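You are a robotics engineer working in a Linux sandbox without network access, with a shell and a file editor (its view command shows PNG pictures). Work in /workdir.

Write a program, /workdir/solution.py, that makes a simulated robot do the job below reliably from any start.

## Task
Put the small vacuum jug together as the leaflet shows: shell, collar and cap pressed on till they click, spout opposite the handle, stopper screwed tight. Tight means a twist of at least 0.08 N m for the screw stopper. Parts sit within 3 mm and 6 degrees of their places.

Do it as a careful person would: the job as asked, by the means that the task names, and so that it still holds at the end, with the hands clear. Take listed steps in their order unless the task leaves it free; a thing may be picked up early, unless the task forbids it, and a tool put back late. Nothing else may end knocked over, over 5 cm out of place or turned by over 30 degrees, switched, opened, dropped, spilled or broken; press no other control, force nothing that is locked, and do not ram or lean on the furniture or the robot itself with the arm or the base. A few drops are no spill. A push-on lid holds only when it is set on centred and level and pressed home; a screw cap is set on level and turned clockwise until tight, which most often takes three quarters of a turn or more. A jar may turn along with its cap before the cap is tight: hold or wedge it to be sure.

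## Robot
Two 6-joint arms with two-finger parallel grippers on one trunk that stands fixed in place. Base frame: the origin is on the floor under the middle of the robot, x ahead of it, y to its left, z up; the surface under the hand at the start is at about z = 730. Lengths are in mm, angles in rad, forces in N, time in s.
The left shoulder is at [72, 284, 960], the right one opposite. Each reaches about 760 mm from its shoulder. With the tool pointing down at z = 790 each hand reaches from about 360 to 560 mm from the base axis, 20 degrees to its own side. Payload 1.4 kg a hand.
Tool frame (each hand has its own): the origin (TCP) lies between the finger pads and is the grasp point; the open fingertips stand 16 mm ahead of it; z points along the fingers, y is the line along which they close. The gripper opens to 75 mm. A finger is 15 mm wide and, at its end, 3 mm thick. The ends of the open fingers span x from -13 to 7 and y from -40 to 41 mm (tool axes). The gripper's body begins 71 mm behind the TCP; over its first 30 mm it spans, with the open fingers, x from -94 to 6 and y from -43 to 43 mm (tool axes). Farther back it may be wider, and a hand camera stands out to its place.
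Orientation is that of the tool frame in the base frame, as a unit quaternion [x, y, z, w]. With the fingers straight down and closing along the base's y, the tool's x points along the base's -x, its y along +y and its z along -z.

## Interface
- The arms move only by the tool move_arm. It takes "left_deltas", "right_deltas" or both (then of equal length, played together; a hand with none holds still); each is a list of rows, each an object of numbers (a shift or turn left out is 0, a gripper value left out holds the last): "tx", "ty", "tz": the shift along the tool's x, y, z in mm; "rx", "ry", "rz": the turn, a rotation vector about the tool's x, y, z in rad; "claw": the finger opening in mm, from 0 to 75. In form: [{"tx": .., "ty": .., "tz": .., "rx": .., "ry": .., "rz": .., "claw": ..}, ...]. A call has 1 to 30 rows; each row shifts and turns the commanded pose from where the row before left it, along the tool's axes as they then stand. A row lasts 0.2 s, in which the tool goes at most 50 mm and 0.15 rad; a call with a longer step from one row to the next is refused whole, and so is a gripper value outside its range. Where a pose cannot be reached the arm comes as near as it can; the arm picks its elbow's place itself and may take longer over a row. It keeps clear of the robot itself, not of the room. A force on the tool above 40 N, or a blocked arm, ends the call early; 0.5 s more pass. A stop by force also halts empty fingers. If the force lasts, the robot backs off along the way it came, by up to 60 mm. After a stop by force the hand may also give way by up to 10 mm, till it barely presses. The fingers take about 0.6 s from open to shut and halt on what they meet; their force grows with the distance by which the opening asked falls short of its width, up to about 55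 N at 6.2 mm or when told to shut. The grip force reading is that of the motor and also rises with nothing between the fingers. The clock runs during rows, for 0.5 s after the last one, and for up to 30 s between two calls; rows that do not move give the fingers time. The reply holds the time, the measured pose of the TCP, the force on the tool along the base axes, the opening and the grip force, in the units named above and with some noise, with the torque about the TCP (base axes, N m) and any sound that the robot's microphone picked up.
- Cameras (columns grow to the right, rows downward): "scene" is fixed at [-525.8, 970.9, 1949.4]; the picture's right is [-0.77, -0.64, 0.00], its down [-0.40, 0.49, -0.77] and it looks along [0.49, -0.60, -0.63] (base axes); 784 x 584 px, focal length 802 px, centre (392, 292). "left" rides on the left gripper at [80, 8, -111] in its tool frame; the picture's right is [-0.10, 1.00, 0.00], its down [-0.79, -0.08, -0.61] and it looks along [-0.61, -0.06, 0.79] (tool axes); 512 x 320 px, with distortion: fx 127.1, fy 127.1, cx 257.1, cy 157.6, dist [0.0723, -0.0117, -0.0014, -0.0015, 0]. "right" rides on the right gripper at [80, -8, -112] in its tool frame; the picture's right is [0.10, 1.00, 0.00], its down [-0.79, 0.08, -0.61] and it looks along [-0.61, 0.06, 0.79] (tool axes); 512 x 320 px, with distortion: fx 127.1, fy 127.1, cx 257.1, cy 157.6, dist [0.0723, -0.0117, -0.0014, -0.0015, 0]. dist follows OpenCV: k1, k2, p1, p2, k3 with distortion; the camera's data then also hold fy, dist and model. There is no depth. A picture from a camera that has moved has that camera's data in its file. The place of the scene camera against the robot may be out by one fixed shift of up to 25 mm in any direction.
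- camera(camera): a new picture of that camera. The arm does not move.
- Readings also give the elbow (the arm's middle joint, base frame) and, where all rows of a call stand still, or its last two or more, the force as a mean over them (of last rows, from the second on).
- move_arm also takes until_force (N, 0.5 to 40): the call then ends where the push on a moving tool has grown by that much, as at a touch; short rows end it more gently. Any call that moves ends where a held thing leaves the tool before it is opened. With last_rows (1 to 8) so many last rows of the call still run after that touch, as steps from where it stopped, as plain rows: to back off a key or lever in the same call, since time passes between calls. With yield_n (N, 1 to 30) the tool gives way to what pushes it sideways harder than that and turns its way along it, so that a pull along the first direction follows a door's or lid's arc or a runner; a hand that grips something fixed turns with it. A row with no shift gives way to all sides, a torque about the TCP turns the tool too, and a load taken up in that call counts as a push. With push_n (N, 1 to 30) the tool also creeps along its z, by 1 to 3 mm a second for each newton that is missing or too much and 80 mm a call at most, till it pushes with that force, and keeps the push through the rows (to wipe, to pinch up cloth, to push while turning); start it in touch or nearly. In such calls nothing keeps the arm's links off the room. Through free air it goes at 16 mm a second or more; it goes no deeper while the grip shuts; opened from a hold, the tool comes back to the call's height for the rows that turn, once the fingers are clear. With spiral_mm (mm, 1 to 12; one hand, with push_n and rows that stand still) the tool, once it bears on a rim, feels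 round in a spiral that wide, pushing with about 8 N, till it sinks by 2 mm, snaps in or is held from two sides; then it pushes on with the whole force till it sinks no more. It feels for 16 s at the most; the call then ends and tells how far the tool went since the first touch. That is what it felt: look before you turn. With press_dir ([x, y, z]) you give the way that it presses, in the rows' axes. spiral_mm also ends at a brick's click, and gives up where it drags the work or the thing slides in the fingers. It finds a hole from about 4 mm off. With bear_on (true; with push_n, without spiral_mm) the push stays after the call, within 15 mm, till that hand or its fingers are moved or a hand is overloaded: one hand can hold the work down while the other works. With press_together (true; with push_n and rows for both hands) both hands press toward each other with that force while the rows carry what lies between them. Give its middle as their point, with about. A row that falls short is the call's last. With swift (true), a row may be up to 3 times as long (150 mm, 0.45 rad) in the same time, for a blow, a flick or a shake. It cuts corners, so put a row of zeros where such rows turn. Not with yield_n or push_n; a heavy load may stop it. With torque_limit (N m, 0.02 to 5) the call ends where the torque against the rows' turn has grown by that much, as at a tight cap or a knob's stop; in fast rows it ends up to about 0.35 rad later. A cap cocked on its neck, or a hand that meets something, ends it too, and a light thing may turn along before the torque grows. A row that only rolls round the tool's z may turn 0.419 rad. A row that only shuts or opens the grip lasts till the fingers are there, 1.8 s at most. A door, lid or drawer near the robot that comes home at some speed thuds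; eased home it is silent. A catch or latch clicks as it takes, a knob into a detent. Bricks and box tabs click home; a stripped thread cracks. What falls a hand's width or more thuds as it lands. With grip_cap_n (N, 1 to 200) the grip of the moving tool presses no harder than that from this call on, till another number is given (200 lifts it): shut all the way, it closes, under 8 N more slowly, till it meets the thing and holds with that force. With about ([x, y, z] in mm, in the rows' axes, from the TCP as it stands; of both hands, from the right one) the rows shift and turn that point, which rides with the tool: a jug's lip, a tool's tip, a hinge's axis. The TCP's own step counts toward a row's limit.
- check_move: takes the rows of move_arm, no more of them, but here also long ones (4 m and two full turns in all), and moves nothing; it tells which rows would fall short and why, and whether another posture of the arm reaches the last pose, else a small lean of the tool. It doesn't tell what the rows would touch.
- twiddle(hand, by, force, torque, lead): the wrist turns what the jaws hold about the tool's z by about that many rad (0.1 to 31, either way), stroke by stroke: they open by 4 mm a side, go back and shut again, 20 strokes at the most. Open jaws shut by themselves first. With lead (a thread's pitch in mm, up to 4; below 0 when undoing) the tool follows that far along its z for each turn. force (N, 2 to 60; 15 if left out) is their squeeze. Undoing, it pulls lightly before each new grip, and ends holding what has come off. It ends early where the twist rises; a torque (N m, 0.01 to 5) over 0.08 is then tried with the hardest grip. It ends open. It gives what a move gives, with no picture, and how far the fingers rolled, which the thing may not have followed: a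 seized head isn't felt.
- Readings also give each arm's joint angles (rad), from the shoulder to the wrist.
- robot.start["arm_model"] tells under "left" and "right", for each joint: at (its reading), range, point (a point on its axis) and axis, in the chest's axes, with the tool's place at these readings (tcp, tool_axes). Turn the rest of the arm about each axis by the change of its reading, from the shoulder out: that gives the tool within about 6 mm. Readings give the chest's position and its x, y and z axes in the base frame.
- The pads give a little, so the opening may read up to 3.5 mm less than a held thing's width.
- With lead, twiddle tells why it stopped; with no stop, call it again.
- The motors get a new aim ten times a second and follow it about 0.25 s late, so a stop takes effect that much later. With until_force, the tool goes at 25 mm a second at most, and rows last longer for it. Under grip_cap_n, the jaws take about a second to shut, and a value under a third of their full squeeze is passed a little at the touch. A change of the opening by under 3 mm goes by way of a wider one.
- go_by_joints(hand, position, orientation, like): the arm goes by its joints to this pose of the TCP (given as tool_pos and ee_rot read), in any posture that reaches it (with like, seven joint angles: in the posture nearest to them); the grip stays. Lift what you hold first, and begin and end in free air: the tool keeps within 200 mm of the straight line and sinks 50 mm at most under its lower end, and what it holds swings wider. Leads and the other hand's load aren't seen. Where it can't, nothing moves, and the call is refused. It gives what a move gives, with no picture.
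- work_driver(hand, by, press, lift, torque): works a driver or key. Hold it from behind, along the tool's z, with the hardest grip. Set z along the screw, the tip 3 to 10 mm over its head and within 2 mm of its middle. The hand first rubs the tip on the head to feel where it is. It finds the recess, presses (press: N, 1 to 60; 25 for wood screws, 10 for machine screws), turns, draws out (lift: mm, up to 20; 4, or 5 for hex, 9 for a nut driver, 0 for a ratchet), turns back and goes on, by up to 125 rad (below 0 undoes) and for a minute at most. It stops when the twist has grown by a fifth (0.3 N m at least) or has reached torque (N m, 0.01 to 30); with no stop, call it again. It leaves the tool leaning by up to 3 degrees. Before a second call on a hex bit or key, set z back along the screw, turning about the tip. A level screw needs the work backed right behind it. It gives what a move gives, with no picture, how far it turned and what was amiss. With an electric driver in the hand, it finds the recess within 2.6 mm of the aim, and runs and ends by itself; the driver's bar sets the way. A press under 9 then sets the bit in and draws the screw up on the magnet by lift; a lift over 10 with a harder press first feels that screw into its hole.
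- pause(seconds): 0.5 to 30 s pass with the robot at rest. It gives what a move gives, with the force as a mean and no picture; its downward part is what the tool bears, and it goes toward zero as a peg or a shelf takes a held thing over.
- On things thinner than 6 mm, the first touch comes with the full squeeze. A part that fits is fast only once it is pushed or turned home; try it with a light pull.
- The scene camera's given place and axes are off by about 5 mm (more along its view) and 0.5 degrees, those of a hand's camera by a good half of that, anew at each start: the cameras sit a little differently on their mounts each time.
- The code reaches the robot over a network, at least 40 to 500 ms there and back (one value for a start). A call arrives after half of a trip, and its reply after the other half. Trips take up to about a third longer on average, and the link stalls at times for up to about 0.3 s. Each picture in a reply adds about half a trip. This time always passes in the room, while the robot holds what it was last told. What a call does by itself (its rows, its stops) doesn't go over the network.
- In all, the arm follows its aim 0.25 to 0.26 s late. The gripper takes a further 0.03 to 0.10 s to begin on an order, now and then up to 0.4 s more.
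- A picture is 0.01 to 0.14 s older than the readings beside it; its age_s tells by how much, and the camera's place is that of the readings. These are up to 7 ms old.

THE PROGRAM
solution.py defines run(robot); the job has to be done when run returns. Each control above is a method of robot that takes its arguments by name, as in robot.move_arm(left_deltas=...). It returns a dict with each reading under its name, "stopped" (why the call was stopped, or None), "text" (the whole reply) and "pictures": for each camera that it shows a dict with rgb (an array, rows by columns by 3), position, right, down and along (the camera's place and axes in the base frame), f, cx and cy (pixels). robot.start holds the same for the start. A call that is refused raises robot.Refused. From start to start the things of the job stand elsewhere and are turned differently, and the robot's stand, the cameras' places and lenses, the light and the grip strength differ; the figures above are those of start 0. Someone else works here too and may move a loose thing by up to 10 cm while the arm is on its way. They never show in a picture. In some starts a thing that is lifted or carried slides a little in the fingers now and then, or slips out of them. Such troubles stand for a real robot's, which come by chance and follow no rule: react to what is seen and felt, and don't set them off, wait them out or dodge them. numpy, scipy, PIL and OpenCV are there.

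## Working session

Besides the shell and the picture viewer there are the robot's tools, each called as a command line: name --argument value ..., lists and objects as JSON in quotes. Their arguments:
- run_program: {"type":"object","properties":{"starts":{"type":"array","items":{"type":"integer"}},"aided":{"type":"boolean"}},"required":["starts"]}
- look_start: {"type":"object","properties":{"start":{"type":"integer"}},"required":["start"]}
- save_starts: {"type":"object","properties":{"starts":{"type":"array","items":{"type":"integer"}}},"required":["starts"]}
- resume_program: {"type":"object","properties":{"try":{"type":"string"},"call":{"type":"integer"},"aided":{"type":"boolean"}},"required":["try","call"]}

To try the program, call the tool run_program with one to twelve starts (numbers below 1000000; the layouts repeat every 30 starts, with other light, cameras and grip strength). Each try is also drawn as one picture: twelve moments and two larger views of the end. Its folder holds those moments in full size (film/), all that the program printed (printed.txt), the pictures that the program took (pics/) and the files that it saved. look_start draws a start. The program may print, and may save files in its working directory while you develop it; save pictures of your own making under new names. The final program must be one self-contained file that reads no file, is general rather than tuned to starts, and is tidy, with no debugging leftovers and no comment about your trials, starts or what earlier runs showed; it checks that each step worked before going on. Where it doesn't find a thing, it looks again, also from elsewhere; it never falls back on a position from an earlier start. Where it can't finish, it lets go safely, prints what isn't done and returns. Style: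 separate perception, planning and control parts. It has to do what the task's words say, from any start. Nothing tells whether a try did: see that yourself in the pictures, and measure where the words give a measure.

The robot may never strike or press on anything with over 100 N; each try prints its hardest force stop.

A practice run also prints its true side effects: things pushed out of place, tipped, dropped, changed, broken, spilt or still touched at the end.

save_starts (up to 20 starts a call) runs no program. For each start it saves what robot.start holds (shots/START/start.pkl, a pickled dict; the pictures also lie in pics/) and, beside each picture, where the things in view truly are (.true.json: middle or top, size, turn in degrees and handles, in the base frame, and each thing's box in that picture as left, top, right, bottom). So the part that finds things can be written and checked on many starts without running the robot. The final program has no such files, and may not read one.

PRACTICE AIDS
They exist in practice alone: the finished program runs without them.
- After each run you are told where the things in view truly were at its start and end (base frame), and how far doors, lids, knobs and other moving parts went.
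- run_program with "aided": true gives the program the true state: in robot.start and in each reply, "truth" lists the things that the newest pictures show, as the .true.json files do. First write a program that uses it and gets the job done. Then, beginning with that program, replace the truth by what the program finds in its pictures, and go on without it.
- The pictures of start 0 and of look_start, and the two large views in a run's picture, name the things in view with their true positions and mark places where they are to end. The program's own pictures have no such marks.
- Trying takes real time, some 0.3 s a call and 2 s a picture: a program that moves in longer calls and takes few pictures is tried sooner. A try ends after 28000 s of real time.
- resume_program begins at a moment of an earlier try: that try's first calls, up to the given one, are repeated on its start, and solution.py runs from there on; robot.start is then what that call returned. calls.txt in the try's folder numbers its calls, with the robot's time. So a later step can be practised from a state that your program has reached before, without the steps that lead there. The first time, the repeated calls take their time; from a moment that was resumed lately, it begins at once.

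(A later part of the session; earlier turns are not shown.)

```bash
cd /workdir && cat src/a_model.py src/b_world.py
```

```text
"""Assembles the small vacuum jug with two soft, uncalibrated arms.

Model:      shapes of the parts and of the robot, and the arms' kinematics.
Perception: finds the parts and fits their outlines in the pictures; one filter holds
            the parts' poses together with the errors of the arms and cameras.
Planning:   chooses grips, the place of the jug, viewpoints and free paths.
Control:    moves the arms against their friction, and grips, sets on and presses.
Job:        the leaflet's steps, each checked before the next one begins.

Lengths are in mm, angles in rad. "World" is the base frame with the table top at TABLE.
"""
import contextlib
import functools
import itertools
from typing import NamedTuple

import cv2
import numpy as np
from scipy.spatial import ConvexHull
from scipy.spatial.distance import cdist
from scipy.spatial.transform import Rotation

# ======================================================================================
# Model
# ======================================================================================

TABLE = 730.0
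HANDS = ("left", "right")
OTHER = {"left": "right", "right": "left"}
UP = np.array([0.0, 0.0, 1.0])
DEG = np.pi / 180
OPEN = 75.0
DICE = np.random.default_rng(0)


def unit(v):
    return v / np.maximum(np.linalg.norm(v, axis=-1, keepdims=True), 1e-9)


def wrap(angle):
    return (angle + np.pi) % (2 * np.pi) - np.pi


def skew(v):
    return np.array([[0, -v[2], v[1]], [v[2], 0, -v[0]], [-v[1], v[0], 0.0]])


def rot(vector):
    angle = np.linalg.norm(vector)
    k = skew(np.asarray(vector) / max(angle, 1e-12))
    return np.eye(3) + np.sin(angle) * k + (1 - np.cos(angle)) * k @ k


def rotvec(matrix):
    return Rotation.from_matrix(matrix).as_rotvec()


def nearest_rotation(matrix):
    u, _, v = np.linalg.svd(np.array(matrix, float))
    return u @ v


def heading(v):
    return np.arctan2(v[1], v[0])


class Pose:
    """A rigid placement: position p and rotation matrix R."""

    def __init__(self, p=(0, 0, 0), R=np.eye(3)):
        self.p, self.R = np.array(p, float), np.array(R, float)

    def __matmul__(self, other):
        return Pose(self.apply(other.p), self.R @ other.R)

    def inv(self):
        return Pose(-self.R.T @ self.p, self.R.T)

    def apply(self, points):
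        return np.asarray(points) @ self.R.T + self.p

    def local(self, points):
        return (np.asarray(points) - self.p) @ self.R

    def shifted(self, shift):
        return Pose(self.p + shift, self.R)

    @property
    def yaw(self):
        return heading(self.R[:, 0])

    @property
    def tilt(self):
        return np.arccos(np.clip(self.R[2, 2], -1, 1))


def standing(xy, yaw=0.0, height=0.0):
    """An upright pose on the table, or `height` above it."""
    return Pose([xy[0], xy[1], TABLE + height], rot(UP * yaw))


def crosses(profile, points, eye):
    """Whether the lines from the points to the eye meet the surface swept by a profile."""
    a, d = profile, np.roll(profile, -1, 0) - profile
    nr, nz = np.where(np.abs(d[:, 1]) < 1e-3, 1e-3, d[:, 1]), -d[:, 0]
    ray = unit(eye - points)
    u = nr * a[:, 0] + nz * (a[:, 1] - points[:, 2:])
    v = -nz * ray[:, 2:]
    qa = nr ** 2 * (ray[:, :2] ** 2).sum(1)[:, None] - v * v
    qb = nr ** 2 * (ray[:, :2] * points[:, :2]).sum(1)[:, None] - u * v
    qc = nr ** 2 * (points[:, :2] ** 2).sum(1)[:, None] - u * u
    disc = qb * qb - qa * qc
    hit = np.zeros(len(points), bool)
    for sign in (-1, 1):
        t = (-qb + sign * np.sqrt(np.maximum(disc, 0))) / np.where(qa == 0, 1e-12, qa)
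        r, z = (u + t * v) / nr, points[:, 2:] + t * ray[:, 2:]
        s = ((r - a[:, 0]) * d[:, 0] + (z - a[:, 1]) * d[:, 1]) / (d * d).sum(1)
        hit |= ((disc > 0) & (t > 0) & (r > 0) & (s >= 0) & (s <= 1)).any(1)
    return hit


RIM, FLANK, LUG, CREASE = 0, 50, 100, 150


class Shape:
    """A solid of revolution about z, standing on z = 0, perhaps with a lug (handle or spout) toward +x.

    The profile runs anticlockwise through corners (radius, height, edge, crease); the last two
    say how well that rim shows where it is the part's edge, and where it lies within the part.
    A lug is a bent tube through points (x, z, radius); a spout also has the corners of its beak.
    """

    def __init__(self, colour, profile, tube=(), beak=()):
        corners = np.array(profile, float)
        self.colour, self.profile, self.weights = colour, corners[:, :2], corners[:, 2:]
        self.radius, self.height = self.profile.max(0)
        self.steps = np.roll(self.profile, -1, 0) - self.profile
        self.normals = unit(np.stack([self.steps[:, 1], -self.steps[:, 0]], 1))
        self.tube = np.array(tube, float).reshape(-1, 3)
        self.beak = np.array([(x, side * y, z) for x, y, z in beak for side in (-1, 1)], float)
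        outer = self.profile[:np.argmax(self.profile[:, 1]) + 1]
        outer = outer[outer[:, 0] > 0]
        self.outer = np.vstack([[0, 0], outer, [0, self.height]])
        self.cover = np.vstack([[0, -1], outer + [1.5, 0], [0, self.height + 1]])
        self.cover[1, 1] -= 1
        self.cover[-2, 1] += 1
        self.bound = np.hypot(max([self.radius] + list(self.tube[:, 0] + self.tube[:, 2])), self.height / 2)
        self.lug_balls = np.zeros((0, 4))
        for a, b in zip(self.tube, self.tube[1:]):
            x, z, r = np.linspace(a, b, 2 + int(np.linalg.norm(b - a) / 5)).T
            self.lug_balls = np.vstack([self.lug_balls, np.stack([x, 0 * x, z, r], 1)])

    def body_outline(self, eye, spacing):
        """Visible outline as seen from `eye`: points, tangents, outward directions, weights, ids."""
        rho, toward = np.hypot(eye[0], eye[1]), heading(eye)
        found = []
        for k, (r, z) in enumerate(self.profile):
            (nr, nz), step = self.normals[k], self.steps[k]
            if self.weights[k].any():
                a = toward + np.linspace(0, 2 * np.pi, max(12, int(2 * np.pi * r / spacing)), endpoint=False)
                radial = np.stack([np.cos(a), np.sin(a), 0 * a], 1)
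                out = unit(self.normals[k - 1] + self.normals[k])
                faces = [n[0] * (rho * np.cos(a - toward) - r) + n[1] * (eye[2] - z) > 0
                         for n in (self.normals[k - 1], self.normals[k])]
                edge_on = faces[0] != faces[1]
                found.append((r * radial + z * UP, np.cross(UP, radial), out[0] * radial + out[1] * UP,
                              np.where(edge_on, *self.weights[k]), np.where(edge_on, RIM, CREASE) + k))
            cosine = (nr * r + nz * (z - eye[2])) / (nr * rho) if nr > 0.2 and rho > 1 else 2
            count = int(np.linalg.norm(step) / spacing)
            if abs(cosine) < 1 and count > 2:
                along = self.profile[k] + step * ((np.arange(count) + 0.5) / count)[:, None]
                for a in toward + np.array([-1, 1]) * np.arccos(cosine):
                    plane = np.array([[np.cos(a), np.sin(a), 0], UP])
                    found.append((along @ plane, np.tile(unit(step) @ plane, (count, 1)),
                                  np.tile(self.normals[k] @ plane, (count, 1)),
                                  np.full(count, 0.9), np.full(count, FLANK + k)))
        points, _, outward, weights, _ = columns = [np.concatenate(f) for f in zip(*found)]
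        seen = ((weights > 0) & ~crosses(self.profile, points + 0.3 * outward, eye)
                & ~behind_balls(self.lug_balls + [0, 0, 0, 2], points + 25 * unit(points - eye), eye))
        return [column[seen] for column in columns]

    def lug_outline(self, eye, spacing):
        """The same for the handle or the spout, where it stands out from the body."""
        edges = []
        if len(self.beak):
            middle = self.beak.mean(0)
            across = np.linalg.svd((middle - eye)[None])[2][1:]
            ring = self.beak[ConvexHull(unit(self.beak - eye) @ across.T).vertices]
            for a, b in zip(ring, np.roll(ring, -1, 0)):
                out = unit(np.cross(b - a, a - eye))
                edges.append((a, b, out * np.sign(out @ (a - middle))))
        else:
            spine = self.tube[:, [0, 0, 1]] * [1, 0, 1]
            for a, b, r in zip(spine, spine[1:], self.tube[:, 2]):
                out = unit(np.cross(b - a, a - eye))
                edges += [(a + side * r * out, b + side * r * out, side * out) for side in (-1, 1)]
        found = []
        for a, b, out in edges:
            count = 1 + int(np.linalg.norm(np.cross(b - a, unit(a - eye))) / spacing)
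            found.append((a + (b - a) * ((np.arange(count) + 0.5) / count)[:, None], np.tile(unit(b - a), (count, 1)),
                          np.tile(out, (count, 1)), np.full(count, 0.7), np.full(count, LUG)))
        columns = [np.concatenate(f) for f in zip(*found)]
        behind = 200 if self.colour == "black" else 0
        seen = ~crosses(self.cover, columns[0] + behind * unit(columns[0] - eye), eye)
        return [column[seen] for column in columns]

    def skin(self, eye):
        """Points over the visible surface, with their normals and weights by how well the eye sees them."""
        found = []
        for corner, step, normal in zip(self.profile, self.steps, self.normals):
            rings = 1 + int(np.linalg.norm(step) / (0.25 * self.bound))
            for r, z in corner + step * ((np.arange(rings) + 0.5) / rings)[:, None]:
                a = heading(eye) + np.linspace(0, 2 * np.pi, 4 + 2 * int(r / 4), endpoint=False)
                radial = np.stack([np.cos(a), np.sin(a), 0 * a], 1)
                found.append((r * radial + z * UP, normal[0] * radial + normal[1] * UP,
                              np.full(len(a), np.linalg.norm(step) / rings / len(a))))
        points, normals, weights = (np.concatenate(f) for f in zip(*found))
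        weights = weights * (normals * unit(eye - points)).sum(1)
        seen = weights > 0
        seen[seen] = ~crosses(self.profile, (points + 0.3 * normals)[seen], eye)
        return points[seen], normals[seen], weights[seen]

    def hides(self, points, eye):
        return crosses(self.cover, points, eye) | behind_balls(self.lug_balls + [0, 0, 0, 2], points, eye)

    def distance(self, points):
        """Distance of points from the filled shape, negative inside."""
        rz = np.stack([np.hypot(points[:, 0], points[:, 1]), points[:, 2]], 1)
        a, d = self.outer[:-1], np.diff(self.outer, axis=0)
        s = np.clip(((rz[:, None] - a) * d).sum(2) / (d * d).sum(1), 0, 1)
        gap = np.linalg.norm(rz[:, None] - a - s[..., None] * d, axis=2).min(1)
        inside = rz[:, 0] < np.interp(rz[:, 1], self.outer[1:-1, 1], self.outer[1:-1, 0], 0, 0)
        gap = np.where(inside, -gap, gap)
        if len(self.lug_balls):
            reach = np.linalg.norm(points[:, None] - self.lug_balls[:, :3], axis=2) - self.lug_balls[:, 3]
            gap = np.minimum(gap, reach.min(1))
        return gap

    def balls(self):
        """Small balls (x, y, z, radius) over the shape's outside."""
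        a = np.linspace(0, 2 * np.pi, 10, endpoint=False)
        rings = [np.stack([(r - 3) * np.cos(a), (r - 3) * np.sin(a), 0 * a + np.clip(z, 3, self.height - 3),
                           0 * a + 3], 1) for r, z in self.outer[1:-1]]
        return np.vstack(rings + [self.lug_balls[::2]])


def behind_balls(balls, points, eye):
    """Whether any ball (x, y, z, radius) lies between a point and the eye."""
    if not len(balls) or not len(points):
        return np.zeros(len(points), bool)
    ray, centres = points - eye, balls[:, :3] - eye
    length = np.linalg.norm(ray, axis=1)[:, None]
    along = ray @ centres.T / length
    miss = (centres ** 2).sum(1) - along ** 2
    return ((miss < balls[:, 3] ** 2) & (along > 0) & (along < length)).any(1)


SHAPES = {
    "foot": Shape("black", [
        (0, 0, 0, 0), (54, 0, 1, 1), (54, 12, 1, 0.5), (49, 12, 0, 0), (49, 19, 0, 0), (47.6, 22.8, 0.7, 0),
        (46, 23, 0.4, 0.7), (46, 12, 0, 0), (31, 12, 0, 0), (31, 19, 0.2, 0), (28, 19, 0.1, 0.2),
        (28, 12, 0, 0), (0, 12, 0, 0)]),
    "buffer": Shape("red", [
        (20.6, 0, 0.5, 0), (27, 0.3, 1, 0.8), (27, 15.6, 1, 0.4), (20.6, 16, 0.6, 0.8)]),
    "liner": Shape("metal", [
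        (0, 0, 0, 0), (19, 0, 0.5, 0), (19, 10, 0, 0), (32, 13, 0, 0), (40, 22, 0.8, 0), (40, 90.4, 0.8, 0),
        (21.2, 118.3, 0.3, 0.2), (21, 150, 0.9, 0.4), (17.3, 150, 0.7, 0.8), (17.3, 100, 0, 0), (0, 100, 0, 0)]),
    "shell": Shape("metal", [
        (50.5, 0, 0, 0), (53.5, 0, 1, 0.7), (47.8, 96.4, 0.9, 0), (28, 131, 0, 0), (29.6, 131.5, 0.6, 0.3),
        (29.6, 133.5, 0.8, 0.4), (25.8, 134, 0, 0), (25.8, 148, 0.9, 0.5), (22.5, 148, 0.9, 0.6),
        (22.5, 130, 0.2, 0), (45, 96, 0, 0)],
        [(53, 96, 6), (80, 94, 6), (91, 84, 6), (91, 45, 6), (82, 34, 6), (56, 32, 6)]),
    "seal": Shape("white", [
        (22, 0, 0.4, 0), (25.4, 0, 0.7, 0.8), (25.5, 10, 1, 1), (17, 10, 1, 1), (17.2, 6, 0.7, 0), (22, 6, 0, 0)]),
    "collar": Shape("black", [
        (27, 0, 0, 0), (29.5, 0, 1, 0.6), (29.6, 41, 1, 0.6), (22.5, 41, 0.4, 0.6), (22.5, 29, 0, 0),
        (17.3, 29, 0.5, 0.5), (17.3, 20, 0, 0), (27, 20, 0, 0)],
        [(29, 32, 8), (43, 38, 3)], [(27.5, 10.5, 41), (46, 3, 40.3), (29, 5, 19)]),
    "infuser": Shape("metal", [
        (0, 0, 0, 0), (15.7, 0, 0.8, 0.3), (15.8, 54, 0, 0), (20.4, 54, 0.7, 0.4), (20.5, 56, 0.7, 0.6),
        (16, 56, 0, 0), (16, 80, 0.7, 0.2), (13.3, 80, 0.9, 0.8), (13.3, 2, 0, 0), (0, 2, 0, 0)]),
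    "stopper": Shape("black", [
        (0, 0, 0, 0), (21, 0, 0.7, 0.2), (21, 8, 0, 0), (27, 8, 0.9, 0.9), (27, 25.5, 0.8, 0),
        (25.8, 27, 1, 0.4), (0, 27, 0, 0)]),
    "cap": Shape("metal", [
        (0, 0, 0, 0), (30, 0, 0.8, 0.6), (30, 10.8, 1, 0.8), (20, 15, 0.7, 0.4), (0, 15, 0, 0)]),
}


class Part(NamedTuple):
    """How a part is held and where it belongs."""

    width: float        # between the fingers
    tip: float          # height of the fingertips above its bottom
    weight: float       # N
    on: str = None      # the part that bears it
    seat: float = 0     # height of its bottom above that part's bottom
    gates: tuple = ()   # narrow places on the way down: (its own height, other part, that part's height)
    clicks: bool = False


PARTS = {
    "foot": Part(62, 14, 0.6),
    "buffer": Part(54, 7.5, 0.15, "foot", 12, ((0, "foot", 19),)),
    "liner": Part(42, 126, 1.5, "buffer", 4, ((0, "buffer", 16),)),
    "shell": Part(52, 138.5, 2.0, "foot", 12, ((130, "liner", 150), (0, "foot", 23)), True),
    "seal": Part(51, 2.5, 0.1, "liner", 144, ((0, "liner", 150),)),
    "collar": Part(59, 22, 0.3, "shell", 134, ((0, "seal", 10), (0, "shell", 148)), True),
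    "infuser": Part(32, 69, 0.2, "collar", -25, ((0, "collar", 29),)),
    "stopper": Part(54, 13, 0.3, "collar", 33, ((0, "infuser", 80),)),
    "cap": Part(60, 2.5, 0.2, "stopper", 17.2, ((0, "stopper", 27),), True),
}


class Kinematics:
    """Forward and inverse kinematics of one arm, from the robot's own description."""

    JOINTS = [0, 1, 3, 4, 5, 6]
< truncated lines 319-330 >
...und(axes[range(6), [2, 1, 1, 1, 0, 2]])
        self.links = [complex(v[2], v[0]) for v in np.diff(np.vstack([points[:4], wrist]), axis=0)]
        straight = self.square[2] + np.angle(self.links[1] / self.links[2])
        self.limits[2, 0] = straight + 5 * DEG

    def chain(self, q):
        """The tool's pose, and a point on each joint's axis with that axis."""
        turns = Rotation.from_rotvec(self.axes * (q - self.at)[:, None]).as_matrix()
        R, p, points, axes = np.eye(3), np.zeros(3), [], []
        for point, axis, turn in zip(self.points, self.axes, turns):
            points.append(R @ point + p)
            axes.append(R @ axis)
            R = R @ turn
            p = points[-1] - R @ point
        return Pose(p, R) @ self.tool, np.array(points), np.array(axes)

    def forward(self, q):
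        return self.chain(q)[0]

    def inverse(self, tool):
        """Joint angles with the elbow up, or None out of reach; limits are not checked."""
        w = tool.apply(self.wrist) - self.base
        swing = heading(w)
        m = rot(-swing * UP) @ tool.R @ self.square_turn.T
        pitch, lean, spin = np.arctan2(m[0, 2], m[2, 2]), -np.arcsin(np.clip(m[1, 2], -1, 1)), np.arctan2(m[1, 0], m[1, 1])
        target = complex(w[2], np.hypot(w[0], w[1])) - self.links[0] - self.links[3] * np.exp(1j * pitch)
        a, b, d = abs(self.links[1]), abs(self.links[2]), abs(target)
        if not abs(a - b) < d < a + b:
            return None
        upper = np.angle(target) - np.arccos((a * a + d * d - b * b) / (2 * a * d))
        shoulder = upper - np.angle(self.links[1])
        fore = np.angle((target - a * np.exp(1j * upper)) / self.links[2])
        return self.square + self.signs * np.array([swing, shoulder, fore - shoulder, wrap(pitch - fore), lean, spin])

    def slack(self, q):
        """How far the nearest joint is from its end."""
        return min((q - self.limits[:, 0]).min(), (self.limits[:, 1] - q).min())


def row_of_balls(a, b, count):
    return np.linspace(np.array(a, float), np.array(b, float), count)


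def gripper_balls(gap):
    """Balls (x, y, z, radius) in the tool frame that fill the gripper; the fingers come first."""
    finger = np.vstack([row_of_balls((4, 2, 13, 3), (2, 5, -20, 5), 7), row_of_balls((-6, 2, 13, 3), (-28, 5, -15, 5), 7),
                        row_of_balls((-4, 8, -15, 8), (-8, 17, -58, 15), 4), row_of_balls((-36, 7, -28, 7), (-88, 8, -62, 8), 6),
                        row_of_balls((-24, 12, -35, 12), (-45, 16, -58, 14), 3)]) + [0, gap / 2, 0, 0]
    body = [(x, y, -84, 20) for x in (-12, -44, -76) for y in (-30, 0, 30)]
    return np.vstack([finger, finger * [1, -1, 1, 1], body, row_of_balls((-44, 0, -115, 34), (-44, 0, -175, 36), 3),
                      row_of_balls((0, 0, -125, 12), (55, 0, -122, 12), 4), [(86, 0, -118, 24)]])


def link_balls(points):
    """Balls along the upper arm, the forearm and the wrist, from the points on the joints' axes."""
    ends = [np.append(points[i], r) for i, r in ((1, 50), (2, 50), (3, 42), (4, 42))]
    return np.vstack([row_of_balls(a, b, n) for a, b, n in zip(ends, ends[1:], (5, 6, 2))])


FINGER_BALLS, LINK_BALLS = 54, 13


def placed(pose, balls):
    return np.column_stack([pose.apply(balls[:, :3]), balls[:, 3]])


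# ======================================================================================
# Perception
# ======================================================================================

class Picture:
    """One camera picture with its lens, and the pose that the robot gave for it."""

    def __init__(self, camera, data):
        self.camera, self.rgb = camera, np.asarray(data["rgb"])
        self.given = Pose(data["position"], nearest_rotation(np.array([data["right"], data["down"], data["along"]]).T))
        self.focal = np.array([data["f"], data.get("fy", data["f"])], float)
        self.centre = np.array([data["cx"], data["cy"]], float)
        self.dist = np.array(data.get("dist", np.zeros(5)), float)
        self.size = np.array(self.rgb.shape[1::-1])
        self.smooth = cv2.GaussianBlur(self.rgb.astype(np.float32), (0, 0), 0.6)
        self.light = cv2.GaussianBlur((self.rgb.astype(np.float32) / 255) ** 2.2, (0, 0), 0.6)
        self.edges = edge_maps(self)
        self.joints, self.gaps = {}, {}

    def project(self, local):
        """Pixels of points given in the camera's frame."""
        depth = np.maximum(local[..., 2], 1e-3)
        x, y = local[..., 0] / depth, local[..., 1] / depth
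        k1, k2, p1, p2, k3 = self.dist
        r2 = np.minimum(x * x + y * y, 5.0)
        gain = 1 + r2 * (k1 + r2 * (k2 + r2 * k3))
        return np.stack([x * gain + 2 * p1 * x * y + p2 * (r2 + 2 * x * x),
                         y * gain + p1 * (r2 + 2 * y * y) + 2 * p2 * x * y], -1) * self.focal + self.centre

    def shows(self, local, border=4):
        pixels = self.project(local)
        return (((pixels >= border) & (pixels < self.size - 1 - border)).all(-1)
                & (local[..., 2] > 0.47 * np.linalg.norm(local, axis=-1)))

    def light_at(self, pixels):
        return cv2.remap(self.light, pixels.astype(np.float32), None, cv2.INTER_CUBIC,
                         borderMode=cv2.BORDER_REPLICATE)


class Joints:
    """An arm's joint readings, with the side of its play on which each gear lies."""

    def __init__(self, q, before=None):
        self.q = q
        self.play = np.zeros(6) if before is None else np.clip(before.play + (q - before.q) / (0.25 * DEG), -1, 1)


LUG_TURNS = np.arange(120) * 3 * DEG


class World:
    """Kalman filter over the errors of the arms and cameras and the poses of the parts.

    A part's pose is held relative to its parent: the table (None), a hand or another part.
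    Every frame is returned with the 6 x n matrix that maps the state's errors to its twist.
    """

    ARM_ERRORS = {  # name: (means, standard deviations)
        "zero": (0, np.array([1, 2, 2.5, 4, 3, 3]) * DEG),
        "sag": (np.array([0, 0.04, 0.03, 0.5, 0.55, 0]) * DEG, np.array([0, 0.05, 0.15, 0.3, 0.25, 0]) * DEG),
        "play": (np.array([-0.11, -0.04, -0.02, -0.04, -0.09, -0.06]) * DEG, np.full(6, 0.04 * DEG)),
        "stray": (0, np.array([0.05, 0.05, 0.07, 0.1, 0.1, 0.1]) * DEG),
        "stand": (0, np.array([18, 18, 12, 1.5 * DEG, 1.5 * DEG, 0.1 * DEG])),
        "mount": (0, np.array([3, 2, 3, 0.3 * DEG, 0.3 * DEG, 0.3 * DEG])),
    }
    SCENE_ERROR = np.array([14, 14, 14, 0.5 * DEG, 0.5 * DEG, 0.5 * DEG])

    def __init__(self, start):
        names = [(h, k) for h in HANDS for k in self.ARM_ERRORS] + ["scene"] + list(SHAPES)
        self.slot = {name: slice(6 * i, 6 * i + 6) for i, name in enumerate(names)}
        self.x, spread = np.zeros(6 * len(names)), np.zeros(6 * len(names))
        for hand, (kind, (mean, deviation)) in itertools.product(HANDS, self.ARM_ERRORS.items()):
            self.x[self.slot[hand, kind]], spread[self.slot[hand, kind]] = mean, deviation
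        spread[self.slot["scene"]] = self.SCENE_ERROR
        self.P = np.diag(spread ** 2)
        self.kin = {h: Kinematics(start["arm_model"][h], np.array(start["chest position"])) for h in HANDS}
        self.lens = {h: Picture(h, start["pictures"][h]) for h in HANDS}
        self.mount = {h: self.kin[h].tool.inv() @ self.lens[h].given for h in HANDS}
        self.joints = {h: Joints(self.kin[h].at) for h in HANDS}
        self.gaps = {h: start[h + "_finger_gap"] for h in HANDS}
        self.parent, self.base, self.known, self.votes = {}, {}, np.zeros((0, 2)), {}

    # ---- arms

    def note_tool(self, hand, read):
        """Takes in a reading of the tool's pose; the stray errors change as the joints turn."""
        q, before = self.kin[hand].inverse(read), self.joints[hand]
        if q is None:
            return
        self.joints[hand] = Joints(q, before)
        s = self.slot[hand, "stray"]
        kept = np.exp(-np.abs(q - before.q) / (15 * DEG) - 0.01)
        self.x[s] *= kept
        self.P[s] *= kept[:, None]
        self.P[:, s] *= kept
        self.P[s, s] += np.diag((1 - kept ** 2) * self.ARM_ERRORS["stray"][1] ** 2)

    def weight_torques(self, hand, q):
        """Rough torques (N m) of the arm's own weight on its joints."""
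        tool, points, axes = self.kin[hand].chain(q)
        centres = np.array([points[0], (points[1] + points[2]) / 2, (points[2] + points[3]) / 2,
                            points[4], points[5], tool.apply([-44, 0, -100])])
        weights = np.array([0, 15, 10, 4.5, 4, 7])
        moments = np.cumsum((centres * weights[:, None])[::-1], 0)[::-1] - points * np.cumsum(weights[::-1])[::-1, None]
        return (moments[:, 0] * axes[:, 1] - moments[:, 1] * axes[:, 0]) / 1000

    def joint_errors(self, hand, joints):
        factors = {"zero": np.ones(6), "sag": self.weight_torques(hand, joints.q), "play": joints.play, "stray": np.ones(6)}
        return sum(self.x[self.slot[hand, k]] * f for k, f in factors.items()), factors

    def stand(self, hand):
        error, base = self.x[self.slot[hand, "stand"]], self.kin[hand].base
        return Pose(base + error[:3], rot(error[3:])) @ Pose(-base)

    def true_chain(self, hand, joints):
        tool, points, axes = self.kin[hand].chain(joints.q + self.joint_errors(hand, joints)[0])
        stand = self.stand(hand)
        return stand @ tool, stand.apply(points), axes @ stand.R.T

    def tool(self, hand, joints=None):
        return self.true_chain(hand, joints or self.joints[hand])[0]

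    def reading_for(self, hand, tool):
        """The joint readings at which the tool truly has this pose, or None."""
        q = self.kin[hand].inverse(self.stand(hand).inv() @ tool)
        if q is None:
            return None
        joints = Joints(q - self.x[self.slot[hand, "zero"]])
        joints.play = self.joints[hand].play
        return q - self.joint_errors(hand, joints)[0]

    def arm_balls(self, hand, joints=None, gap=None, seen_from_hand=False):
        tool, points, _ = self.true_chain(hand, joints or self.joints[hand])
        gripper = placed(tool, gripper_balls(self.gaps[hand] if gap is None else gap))
        return np.vstack([gripper[:-5] if seen_from_hand else gripper, link_balls(points)])

    # ---- frames

    def frame(self, name, joints):
        """World pose and twist matrix of the table (None), a hand or a part."""
        G = np.zeros((6, len(self.x)))
        if name is None:
            return Pose(), G
        if name in HANDS:
            tool, points, axes = self.true_chain(name, joints[name])
            twists = np.vstack([np.cross(axes, tool.p - points).T, axes.T])
            for kind, factor in self.joint_errors(name, joints[name])[1].items():
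                G[:, self.slot[name, kind]] = twists * factor
            G[:, self.slot[name, "stand"]] = carry_twist(tool.p - points[0])
            return tool, G
        return self.child(*self.frame(self.parent[name], joints), self.base[name], self.slot[name])

    def child(self, parent, G, base, slot):
        error = self.x[slot]
        pose = parent @ Pose(base.p + error[:3], rot(error[3:]) @ base.R)
        G = carry_twist(pose.p - parent.p) @ G
        G[:, slot] += np.kron(np.eye(2), parent.R)
        return pose, G

    def camera_frame(self, picture):
        if picture.camera == "scene":
            return self.child(*self.frame(None, None), picture.given, self.slot["scene"])
        hand = picture.camera
        return self.child(*self.frame(hand, picture.joints), self.mount[hand], self.slot[hand, "mount"])

    def stamp(self, picture):
        """Notes in a new picture how the arms stand."""
        if picture.camera in HANDS:
            self.note_tool(picture.camera, picture.given @ self.mount[picture.camera].inv())
        picture.joints, picture.gaps = dict(self.joints), dict(self.gaps)
        return picture

    # ---- parts

    def pose(self, name):
        return self.frame(name, self.joints)[0]

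    def relative(self, name, other):
        return self.pose(other).inv() @ self.pose(name)

    def root(self, name):
        """The hand that carries the part, or None if it rests on the table or on what does."""
        while name in self.parent:
            name = self.parent[name]
        return name

    def jug(self):
        """The foot and the parts that have been set on it."""
        return [name for name in self.parent if name == "foot" or self.parent[name] in PARTS]

    def put(self, name, parent, pose, spread):
        """Starts a part's estimate anew, at a world pose; the spread is in the parent's axes."""
        base = self.pose(parent).inv() @ pose
        s = self.slot[name]
        self.parent[name], self.base[name] = parent, base
        self.x[s], self.P[s], self.P[:, s] = 0, 0, 0
        self.P[s, s] = np.diag(np.square(spread))

    def put_on_table(self, name, pose, spread, lug_known=True):
        self.put(name, None, pose, [spread, spread, 0.2, 0.1 * DEG, 0.1 * DEG, 3 * DEG])
        if not lug_known and len(SHAPES[name].tube):
            self.votes[name] = np.zeros(len(LUG_TURNS))

    def loose(self):
        """The parts that rest on the table and bear nothing."""
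        return [name for name, parent in self.parent.items() if parent is None and name not in self.parent.values()]

    def missing(self):
        return [name for name in PARTS if name not in self.parent]

    def lug_found(self, name):
        return len(SHAPES[name].tube) > 0 and name not in self.votes

    def vote(self, name, votes):
        """Turns a part to where the pictures have shown its lug; once that is clear, the filter follows it."""
        total = self.votes[name] + votes
        best = total.argmax()
        self.base[name] = self.base[name] @ Pose(R=rot(UP * LUG_TURNS[best]))
        total = self.votes[name] = np.roll(total, -best)
        if total[0] > max(total[np.abs(wrap(LUG_TURNS)) > 20 * DEG].max(), 0) + 8:
            del self.votes[name]

    def loosen(self, name, spread, about=None):
        """Allows for a shift of the part, and for a turn about a point in its parent's frame."""
        s = self.slot[name]
        C = np.eye(6) if about is None else carry_twist(self.base[name].p - about)
        self.P[s, s] += C @ np.diag(np.square(spread)) @ C.T

    def forget(self, name):
        self.parent.pop(name, None)
        self.votes.pop(name, None)

    def update(self, evidence, rounds=4):
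        """Iterated filter step. evidence(round) gives, at the present state, information and pull."""
        prior, eye = self.x.copy(), np.eye(len(self.x))
        for turn in range(rounds):
            information, pull = evidence(turn)
            gain = np.linalg.solve(eye + self.P @ information, self.P)
            self.x = prior + gain @ (pull + information @ (self.x - prior))
        self.P = (gain + gain.T) / 2


def carry_twist(shift):
    """Moves the reference point of a twist (shift, turn) by `shift`."""
    matrix = np.eye(6)
    matrix[:3, 3:] = -skew(shift)
    return matrix
```

```bash
cd /workdir && cat src/c_fit.py src/d_find.py
```

```text
def edge_maps(picture, bins=8):
    """For each direction of an edge's normal, how clearly (0 to 1) each pixel shows such an edge."""
    gx, gy = (cv2.Sobel(picture.smooth, cv2.CV_32F, *order) / 8 for order in ((1, 0), (0, 1)))
    xx, xy, yy = (gx * gx).sum(2), (gx * gy).sum(2), (gy * gy).sum(2)
    angles = np.arange(bins) * np.pi / bins
    across = np.sqrt(np.maximum([c * c * xx + 2 * c * s * xy + s * s * yy
                                 for c, s in zip(np.cos(angles), np.sin(angles))], 0))
    clear = np.maximum(across - 1.5 * np.roll(across, bins // 2, 0), 0)
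    return (clear / (clear + 6 + 0.5 * cv2.blur(np.sqrt(xx + yy), (5, 5)))).astype(np.float32) * 1.5


TINTS = {  # by colour: a measure of linear light that is higher on such a part than round it
    "red": lambda light: (light[..., 0] - light[..., 1]) / (np.abs(light[..., 0] + light[..., 1]) + 0.006),
    "black": lambda light: -light[..., 0] - 0.5 * light[..., 1],
    "white": lambda light: light[..., 2],
}


def hidden(picture, points, own=None):
    """Which world points the arms, or parts other than `own`, hide from the camera."""
    eye = picture.frame[0].p
    mask = behind_balls(picture.arms, points, eye)
    for name, pose in picture.poses.items():
        if name != own:
            shape = SHAPES[name]
            bound = np.append(pose.apply([0, 0, shape.height / 2]), shape.bound + 3)
            near = ~mask & behind_balls(bound[None], points + 200 * unit(points - eye), eye)
            if near.any():
                mask[near] = shape.hides(pose.local(points[near]), pose.local(eye))
    return mask


class Outline:
    """The outline that a part should have in a picture, and how the filter's errors move it."""

    def __init__(self, picture, name, pose, G=0, body=True, lug=False):
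        camera, G_camera = picture.frame
        self.name, self.picture, self.pose = name, picture, pose
        self.G = G - carry_twist(pose.p - camera.p) @ G_camera
        shape, eye = SHAPES[name], pose.local(camera.p)
        self.scale = picture.focal[0] / np.linalg.norm(eye - UP * shape.height / 2)
        pieces = [shape.body_outline] * body + [shape.lug_outline] * lug
        points, tangents, outward, weights, ids = (
            np.concatenate(f) for f in zip(*(piece(eye, max(1.5, 1.5 / self.scale)) for piece in pieces)))
        points = pose.apply(points)
        keep = picture.shows(camera.local(points))
        keep[keep] = ~hidden(picture, points[keep], name)
        self.share = weights[keep].sum() / max(weights.sum(), 1e-6)
        self.points, self.weights, self.ids = points[keep], weights[keep], ids[keep]
        self.pixels = picture.project(camera.local(self.points))
        flow = picture.project(camera.local(self.points[:, None] + 0.1 * np.eye(3))) - self.pixels[:, None]
        flow = np.concatenate([flow, np.cross((self.points - pose.p)[:, :, None], flow, axis=1)], 1) / 0.1
        along, out = (np.einsum("nk,nkp->np", v[keep] @ pose.R.T, flow[:, :3]) for v in (tangents, outward))
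        normals = unit(along[:, ::-1] * [1, -1])
        self.normals = normals * np.where((normals * out).sum(1) < 0, -1, 1)[:, None]
        self.rows = np.einsum("nkp,np->nk", flow, self.normals)
        self.drift = flow.sum(0).T / max(len(flow), 1)

    @property
    def usable(self):
        return len(self.points) >= 14 and self.share > 0.12

    def likeness(self, shifts):
        """How well the picture's edges bear the outline out (0 to 1), for each shift in pixels."""
        maps = self.picture.edges
        few = slice(None, None, 1 + len(self.points) // 200)
        bins = np.round(np.arctan2(*self.normals[few].T[::-1]) / np.pi * len(maps)).astype(int) % len(maps)
        at = np.clip(np.round(self.pixels[few] + shifts[:, None]).astype(int), 0, self.picture.size - 1)
        return maps[bins, at[..., 1], at[..., 0]] @ self.weights[few] / self.weights[few].sum()

    def matches(self, reach, count=4):
        """The best few (likeness, shift) within so many pixels."""
        steps = np.arange(-reach, reach + 1)
        shifts = np.stack(np.meshgrid(steps, steps), -1).reshape(-1, 2)
        score = self.likeness(shifts).reshape(len(steps), -1).astype(np.float32)
        peaks = np.flatnonzero(score >= cv2.dilate(score, np.ones((5, 5))))
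        return [(score.flat[i], shifts[i]) for i in peaks[np.argsort(-score.flat[peaks])[:count]]]

    def darkness(self):
        """For each point, how much darker (-1 to 1) it is just inside the outline than just outside."""
        inside, outside = self.picture.light_at(self.pixels[:, None] + [[-1.3], [1.3]] * self.normals[:, None])[..., 0].T
        return (outside - inside) / (np.abs(outside) + np.abs(inside) + 0.02)

    def room(self):
        """How far inward and outward an edge can lie before it belongs to a neighbouring line."""
        apart = self.pixels - self.pixels[:, None]
        across = (apart * self.normals[:, None]).sum(2)
        rival = (((apart ** 2).sum(2) - across ** 2 < 1.2) & (self.ids != self.ids[:, None])
                 & (self.weights > 0.35) & (np.abs(self.normals @ self.normals.T) > 0.8))
        return [side * np.maximum(0.5 * np.where(rival & (side * across > 0.7), side * across, 99).min(1, keepdims=True), 0.6)
                for side in (-1, 1)]

    def offsets(self, reach):
        """Distance from each outline point to the edge in the picture, and that edge's clearness."""
        steps = np.arange(-reach - 1, reach + 1.01, 0.5)
        strip = self.picture.light_at(self.pixels[:, None] + steps[:, None] * self.normals[:, None])
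        gain = 116 * np.maximum(strip.mean(1, keepdims=True), 0.004) ** -0.545
        rise = (strip[:, 2:] - strip[:, :-2]) * gain
        slope = np.linalg.norm(rise, axis=2)
        colour, edge = SHAPES[self.name].colour, self.ids < CREASE
        if colour in TINTS:
            tint = np.pad(TINTS[colour](strip), ((0, 0), (1, 1)), "edge")
            slope[edge] *= np.where(tint[edge, 4:] < tint[edge, :-4], 1, 0.3)
        left, middle, right, steps = slope[:, :-2], slope[:, 1:-1], slope[:, 2:], steps[2:-2]
        score = np.where((middle >= left) & (middle > right), middle * np.exp(-0.8 * (steps / reach) ** 2), 0)
        score[(steps < self.room[0]) | (steps > self.room[1])] = 0
        best = np.arange(len(score)), score.argmax(1)
        offset = steps[best[1]] + 0.25 * (left - right)[best] / np.minimum((left - 2 * middle + right)[best], -1e-6)
        grey = 255 * np.maximum(strip.mean((1, 2)), 0) ** 0.455
        return np.where(score[best] > 0, offset, 0), np.clip((middle[best] - 2.2) / (2.5 + 0.1 * grey), 0, 1) * (score[best] > 0)

    def evidence(self, reach):
        """Information and pull on the part's twist against the camera, from the edges near by."""
        offset, clear = self.offsets(reach)
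        rims = self.ids[:, None] == np.unique(self.ids)
        A = np.hstack([self.rows, self.normals, np.ones((len(offset), 1)), rims])
        slack = np.diag(1 / np.r_[[30] * 3, [0.3] * 3, 0.12, 0.12, 0.25, [0.2] * rims.shape[1]] ** 2)
        residual = offset
        for width in (reach, reach / 3, reach / 4):
            w = self.weights * clear / (1 + (residual / width) ** 2) ** 2 / 0.6 ** 2
            H, pull = (A.T * w) @ A, (A.T * w) @ offset
            residual = offset - A @ np.linalg.solve(H + slack + np.diag(np.r_[[1] * 3, [1e3] * 3, np.zeros(len(H) - 6)]), pull)
        self.support = np.average(clear * (np.abs(offset) < 1), weights=self.weights)
        mixed = H[:6, 6:] @ np.linalg.inv((H + slack)[6:, 6:])
        H, pull = H[:6, :6] - mixed @ H[6:, :6], pull[:6] - mixed @ pull[6:]
        soften = np.linalg.inv(np.eye(6) + H * np.array([0.1] * 3 + [0.15 * DEG] * 2 + [0.8 * DEG]) ** 2)
        return soften @ H, soften @ pull


def stage(world, picture):
    """Notes in the picture where the filter now has its camera, the parts and the arms."""
    picture.frame = world.camera_frame(picture)
    picture.poses = {name: world.frame(name, picture.joints)[0] for name in world.parent}
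    picture.arms = np.vstack([world.arm_balls(hand, picture.joints[hand], picture.gaps[hand],
                                              seen_from_hand=hand == picture.camera) for hand in HANDS])


def outlines(world, picture, names):
    """The usable outlines of the named parts, at the filter's present state."""
    stage(world, picture)
    found = [Outline(picture, name, *world.frame(name, picture.joints), lug=world.lug_found(name)) for name in names]
    return [outline for outline in found if outline.usable]


def agreeing_shifts(world, shown):
    """Pairs outlines with matches in the picture so that all of them fit the filter's errors."""
    A = np.vstack([o.drift @ o.G for o in shown])
    S = A @ world.P @ A.T
    S += np.diag(0.7 ** 2 + 0.03 ** 2 * np.diag(S))
    beam = [(0.0, [], np.zeros(0))]
    for k, outline in enumerate(shown):
        here = [2 * k, 2 * k + 1]
        reach = int(min(3.5 * np.sqrt(S[here, here].max()) + 1, 45))
        worth = min(len(outline.points), 120) / 3
        options, grown = outline.matches(reach), list(beam)
        for score, used, shifts in beam:
            gain = np.linalg.solve(S[np.ix_(used, used)], S[np.ix_(used, here)]).T if used else np.zeros((2, 0))
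            spread = S[np.ix_(here, here)] - gain @ S[np.ix_(used, here)]
            for likeness, shift in options:
                miss = shift - gain @ shifts
                cost = miss @ np.linalg.solve(spread, miss) / 2 + np.log(np.linalg.det(spread)) / 2
                grown.append((score + worth * (likeness - LEAST_LIKENESS) - cost, used + here, np.r_[shifts, shift]))
        beam = sorted(grown, key=lambda b: -b[0])[:40]
    _, used, shifts = beam[0]
    return {shown[i // 2].name: shift for i, shift in zip(used[::2], shifts.reshape(-1, 2))}


LEAST_LIKENESS = 0.2


def fit_picture(world, picture, names):
    """Updates the filter with a picture. Gives, for each part in view, how well it was borne out."""
    shown = outlines(world, picture, names)
    verdict = {outline.name: (0.0, outline.share) for outline in shown}
    reaches = [None, None, 3, 2, 1.5, 1.5]

    def evidence(turn):
        nonlocal shown
        if turn:
            shown = outlines(world, picture, list(verdict) if turn == 1 else [o.name for o in shown])
        information, pull = np.zeros_like(world.P), np.zeros(len(world.x))
        if reaches[turn] is None and shown:
            shifts = agreeing_shifts(world, shown)
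            shown = [outline for outline in shown if outline.name in shifts]
        for outline in shown:
            if reaches[turn] is None:
                H, b = outline.drift.T @ outline.drift, outline.drift.T @ shifts[outline.name]
            else:
                H, b = outline.evidence(reaches[turn])
                verdict[outline.name] = outline.support, outline.share
            information += outline.G.T @ H @ outline.G
            pull += outline.G.T @ b
        return information, pull

    world.update(evidence, len(reaches))
    for outline in shown:
        if outline.name in world.votes and outline.support > 0.25:
            world.vote(outline.name, lug_votes(outline))
    return verdict


def lug_votes(outline):
    """For each turn of a part about its axis, how well the picture bears out its handle or spout."""
    votes = np.zeros(len(LUG_TURNS))
    for k, turn in enumerate(LUG_TURNS):
        lug = Outline(outline.picture, outline.name, outline.pose @ Pose(R=rot(UP * turn)), body=False, lug=True)
        if len(lug.points):
            votes[k] = (lug.darkness() - 0.12).sum()
    return votes


REGION = np.array([[130, -680], [830, 680]])


def table_points(picture, height, step):
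    """The points within the region, so high above the table, that every `step`th pixel shows; and those pixels."""
    pixels = np.mgrid[4:picture.size[0] - 4:step, 4:picture.size[1] - 4:step].reshape(2, -1).T
    lens = np.column_stack([np.diag(picture.focal), picture.centre])
    rays = cv2.undistortPoints(pixels[:, None].astype(float), np.vstack([lens, UP]), picture.dist)[:, 0]
    camera = picture.frame[0]
    rays = np.column_stack([rays, np.ones(len(rays))]) @ camera.R.T
    points = camera.p + rays * (TABLE + height - camera.p[2]) / np.minimum(rays[:, 2:], -1e-6)
    inside = ((points[:, :2] > REGION[0]) & (points[:, :2] < REGION[1])).all(1)
    return points[inside], pixels[inside]


def colour_maps(picture):
    """How much (0 to 1) each pixel looks like the table's wood, and like each colour of part."""
    points, pixels = table_points(picture, 0, 6)
    pixels = pixels[(np.abs(points[:, :2] - [400, 0]) < [220, 450]).all(1)]
    sample = picture.smooth[pixels[:, 1], pixels[:, 0]] if len(pixels) > 20 else picture.smooth.reshape(-1, 3)
    warmth = sample[:, 0] - sample[:, 2]
    wood = np.median(sample[warmth >= np.median(warmth)], 0)
    r, g, b = np.moveaxis(np.log((picture.smooth + 8) / (wood + 8)), 2, 0)
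    pale, red, dark, dim = np.clip([(b - r - 0.25 * np.minimum(r, 0) - 0.1) / 0.25, (r - g - 0.15) / 0.25,
                                    (-r - 0.45) / 0.4, -r / 0.5], 0, 1).astype(np.float32)
    pale *= 1 - red
    return {"wood": (1 - np.maximum(pale, red)) * (1 - 0.4 * dark), "red": red,
            "black": np.maximum(dark * (0.6 + 0.4 * pale) * (1 - red), 0.5 * pale * dim),
            "white": pale * (1 - dim), "metal": pale * (1 - dark)}


class Template:
    """What a part at a pose would show in a picture: its edges, its colour, and wood round its bottom.

    A rough template takes no heed of what hides the part, and puts up with a pixel's error.
    """

    CUES = ((3.0, 0.45, 1.0), (1.0, 0.5, 0.85), (1.5, 0.6, 0.95))  # worth, level that tells nothing, best level

    def __init__(self, picture, name, pose, rough=False):
        camera, shape = picture.frame[0], SHAPES[name]
        self.picture, self.rough, eye = picture, rough, pose.local(camera.p)
        self.pixel = np.linalg.norm(eye - UP * shape.height / 2) / picture.focal[0]
        self.worth = np.clip((2 * shape.bound / self.pixel - 8) / 20, 0, 1.5)
        edge, tangents, outward, weights, ids = shape.body_outline(eye, max(shape.bound / (6 if rough else 12), 1.5 * self.pixel))
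        along = np.subtract(*(picture.project(camera.local(pose.apply(points))) for points in (edge + tangents, edge)))
        bins = np.round(np.arctan2(along[:, 0], -along[:, 1]) / np.pi * len(picture.edges)).astype(int) % len(picture.edges)

        skin, normals, shown = shape.skin(eye)
        if shape.colour == "metal":
            shown = shown * np.clip(3 * normals @ pose.R[2], 1e-3, 1)
        skin = skin[np.searchsorted(np.cumsum(shown), (np.arange(24) + 0.5) / 24 * shown.sum())]

        sight = unit(edge - eye)
        ground = edge + max(4, 2.5 * self.pixel) * unit(outward - sight * (outward * sight).sum(1)[:, None])
        low = (ids < CREASE) & (pose.apply(edge)[:, 2] < TABLE + 45) & ~crosses(shape.profile, ground + 200 * sight, eye)

        self.cues = []
        for points, w, layers in (edge, weights, bins), (skin, np.ones(len(skin)), shape.colour), (ground[low], np.ones(low.sum()), "wood"):
            points = pose.apply(points)
            seen = np.ones(len(points), bool) if rough else picture.shows(camera.local(points)) & ~hidden(picture, points, name)
            self.cues.append((camera.local(points[seen]).astype(np.float32), w[seen] / max(w.sum(), 1e-6),
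                              layers if isinstance(layers, str) else layers[seen]))

    def scores(self, shifts):
        """How much the picture speaks for the part (above 0) or against it, at each shift from the pose.

        It speaks against it only as far as it shows wood there, for something unknown may hide the part.
        """
        picture, total, level = self.picture, np.zeros(len(shifts)), 0
        moved = (shifts @ picture.frame[0].R)[:, None].astype(np.float32)
        edges = picture.wide_edges if self.rough else picture.edges
        for (points, w, layers), (worth, neutral, best) in zip(self.cues, self.CUES):
            if len(points):
                u, v = np.clip(np.round(picture.project(points + moved)).astype(int), 0, picture.size - 1).T
                level = w @ (picture.colours[layers][v, u] if isinstance(layers, str) else edges[layers[:, None], v, u]) / w.sum()
                total += worth * w.sum() * np.log((np.minimum(level, best) + 0.1) / (neutral + 0.1))
        return self.worth * np.where(total > 0, total, total * level)

    def best(self, reach):
        """The highest score within so many mm of the pose, and the shift that has it."""
        steps = np.linspace(-reach, reach, 3 + 2 * min(int(reach / (0.7 * self.pixel)), 10))
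        shifts = np.stack(np.meshgrid(steps, steps, [0]), -1).reshape(-1, 3)
        scores = self.scores(shifts)
        return scores.max(), shifts[scores.argmax()]


def likely_poses(picture, name, rest, count=4):
    """The places on the table where the picture may show a part that rests in this attitude, with their scores."""
    middle = rest.apply(UP * SHAPES[name].height / 2)
    points, _ = table_points(picture, middle[2] - TABLE, 2)
    cells = np.round(unit(points - picture.frame[0].p)[:, :2] / 0.25).astype(int) @ [1, 100]
    scores = np.zeros(len(points))
    for cell in np.unique(cells):
        here = points[cells == cell]
        template = Template(picture, name, rest.shifted(here.mean(0) - middle), rough=True)
        if template.worth > 0.15:
            scores[cells == cell] = template.scores(here - here.mean(0)) / template.worth
    found = []
    while len(found) < count and scores.max(initial=0) > 0:
        point = points[scores.argmax()]
        score, shift = Template(picture, name, rest.shifted(point - middle)).best(8)
        found.append((score, rest.shifted(point + shift - middle)))
        scores[np.linalg.norm(points - point, axis=1) < 35] = 0
    return [(score, pose) for score, pose in found if score > 0.2]


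class Lead(NamedTuple):
    """A place where one picture may show a part. The pose is kept in the camera's frame."""

    name: str
    picture: Picture
    seen: Pose
    rest: Pose

    @property
    def pose(self):
        """The pose on the table, by what is now known of the camera."""
        camera, middle = self.picture.frame[0], UP * SHAPES[self.name].height / 2
        ray = (camera @ self.seen).apply(middle) - camera.p
        return self.rest.shifted(camera.p + ray * (self.rest.apply(middle)[2] - camera.p[2]) / ray[2] - self.rest.apply(middle))


class Search:
    """Finds the missing parts in a growing album of pictures, and drops parts that the album speaks against."""

    SURE = 2.0

    def __init__(self, world):
        self.world, self.album, self.leads = world, [], []

    def add(self, picture):
        world = self.world
        fit_picture(world, picture, list(world.parent))
        self.album.append(picture)
        self.restage()
        picture.colours = colour_maps(picture)
        picture.wide_edges = np.array([cv2.blur(cv2.dilate(layer, np.ones((3, 3))), (3, 3)) for layer in picture.edges])
        for name in world.loose():
            if self.score(name, world.pose(name), 3) < -self.SURE:
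                world.forget(name)
        self.restage()
        for name in world.missing():
            rest = standing([0, 0])
            self.leads += [Lead(name, picture, picture.frame[0].inv() @ pose, rest) for _, pose in likely_poses(picture, name, rest)]
        while self.accept():
            self.restage()

    def next_place(self):
        """Where to look from near by: at the best lead that is left, or else where the table was seen least."""
        if self.leads:
            return self.leads.pop(0).pose.p
        points = np.mgrid[200:750:50, -450:600:50, TABLE:TABLE + 1].reshape(3, -1).T + 15 * UP
        seen = DICE.uniform(0, 0.2, len(points)) + cdist(points[:, :2], self.world.known).min(1) / 600 if len(self.world.known) else 0
        for picture in self.album:
            local = picture.frame[0].local(points)
            seen = seen + (picture.shows(local) & ~hidden(picture, points)) * picture.focal[0] / np.linalg.norm(local, axis=1)
        return points[seen.argmin()]

    def restage(self):
        for picture in self.album:
            stage(self.world, picture)

    def score(self, name, pose, reach=8):
        return sum(Template(picture, name, pose).best(reach)[0] for picture in self.album)

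    def vacant(self, lead):
        middles = {name: self.world.pose(name).apply(UP * SHAPES[name].height / 2) for name in self.world.parent}
        middle, radius = lead.pose.apply(UP * SHAPES[lead.name].height / 2), SHAPES[lead.name].radius
        return all(np.linalg.norm((other - middle)[:2]) > 0.7 * (radius + SHAPES[name].radius) for name, other in middles.items())

    def accept(self):
        """Takes in the parts whose leads are clearly better than any other part at that place."""
        world, missing = self.world, self.world.missing()
        self.leads = [lead for lead in self.leads if lead.name in missing and self.vacant(lead)]
        rated = sorted(((self.score(lead.name, lead.pose), lead) for lead in self.leads), key=lambda r: -r[0])
        self.leads = [lead for score, lead in rated if score > -self.SURE / 2]
        for score, lead in rated:
            if score > self.SURE and all(score > self.score(other, standing(lead.pose.p)) + self.SURE / 2
                                         for other in missing if other != lead.name):
                self.take_in(lead)
                return True
        return False

    def take_in(self, lead):
        """Ties the part's place to the camera that saw it, and then fits it in all pictures."""
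        world, name = self.world, lead.name
        world.put_on_table(name, lead.pose, 60, lug_known=False)
        outline = Outline(lead.picture, name, *world.frame(name, lead.picture.joints))
        tie = outline.drift @ outline.G
        world.update(lambda _: (tie.T @ tie, np.zeros(len(world.x))), 1)
        for picture in sorted(self.album, key=lambda p: p is not lead.picture):
            fit_picture(world, picture, [name])
```

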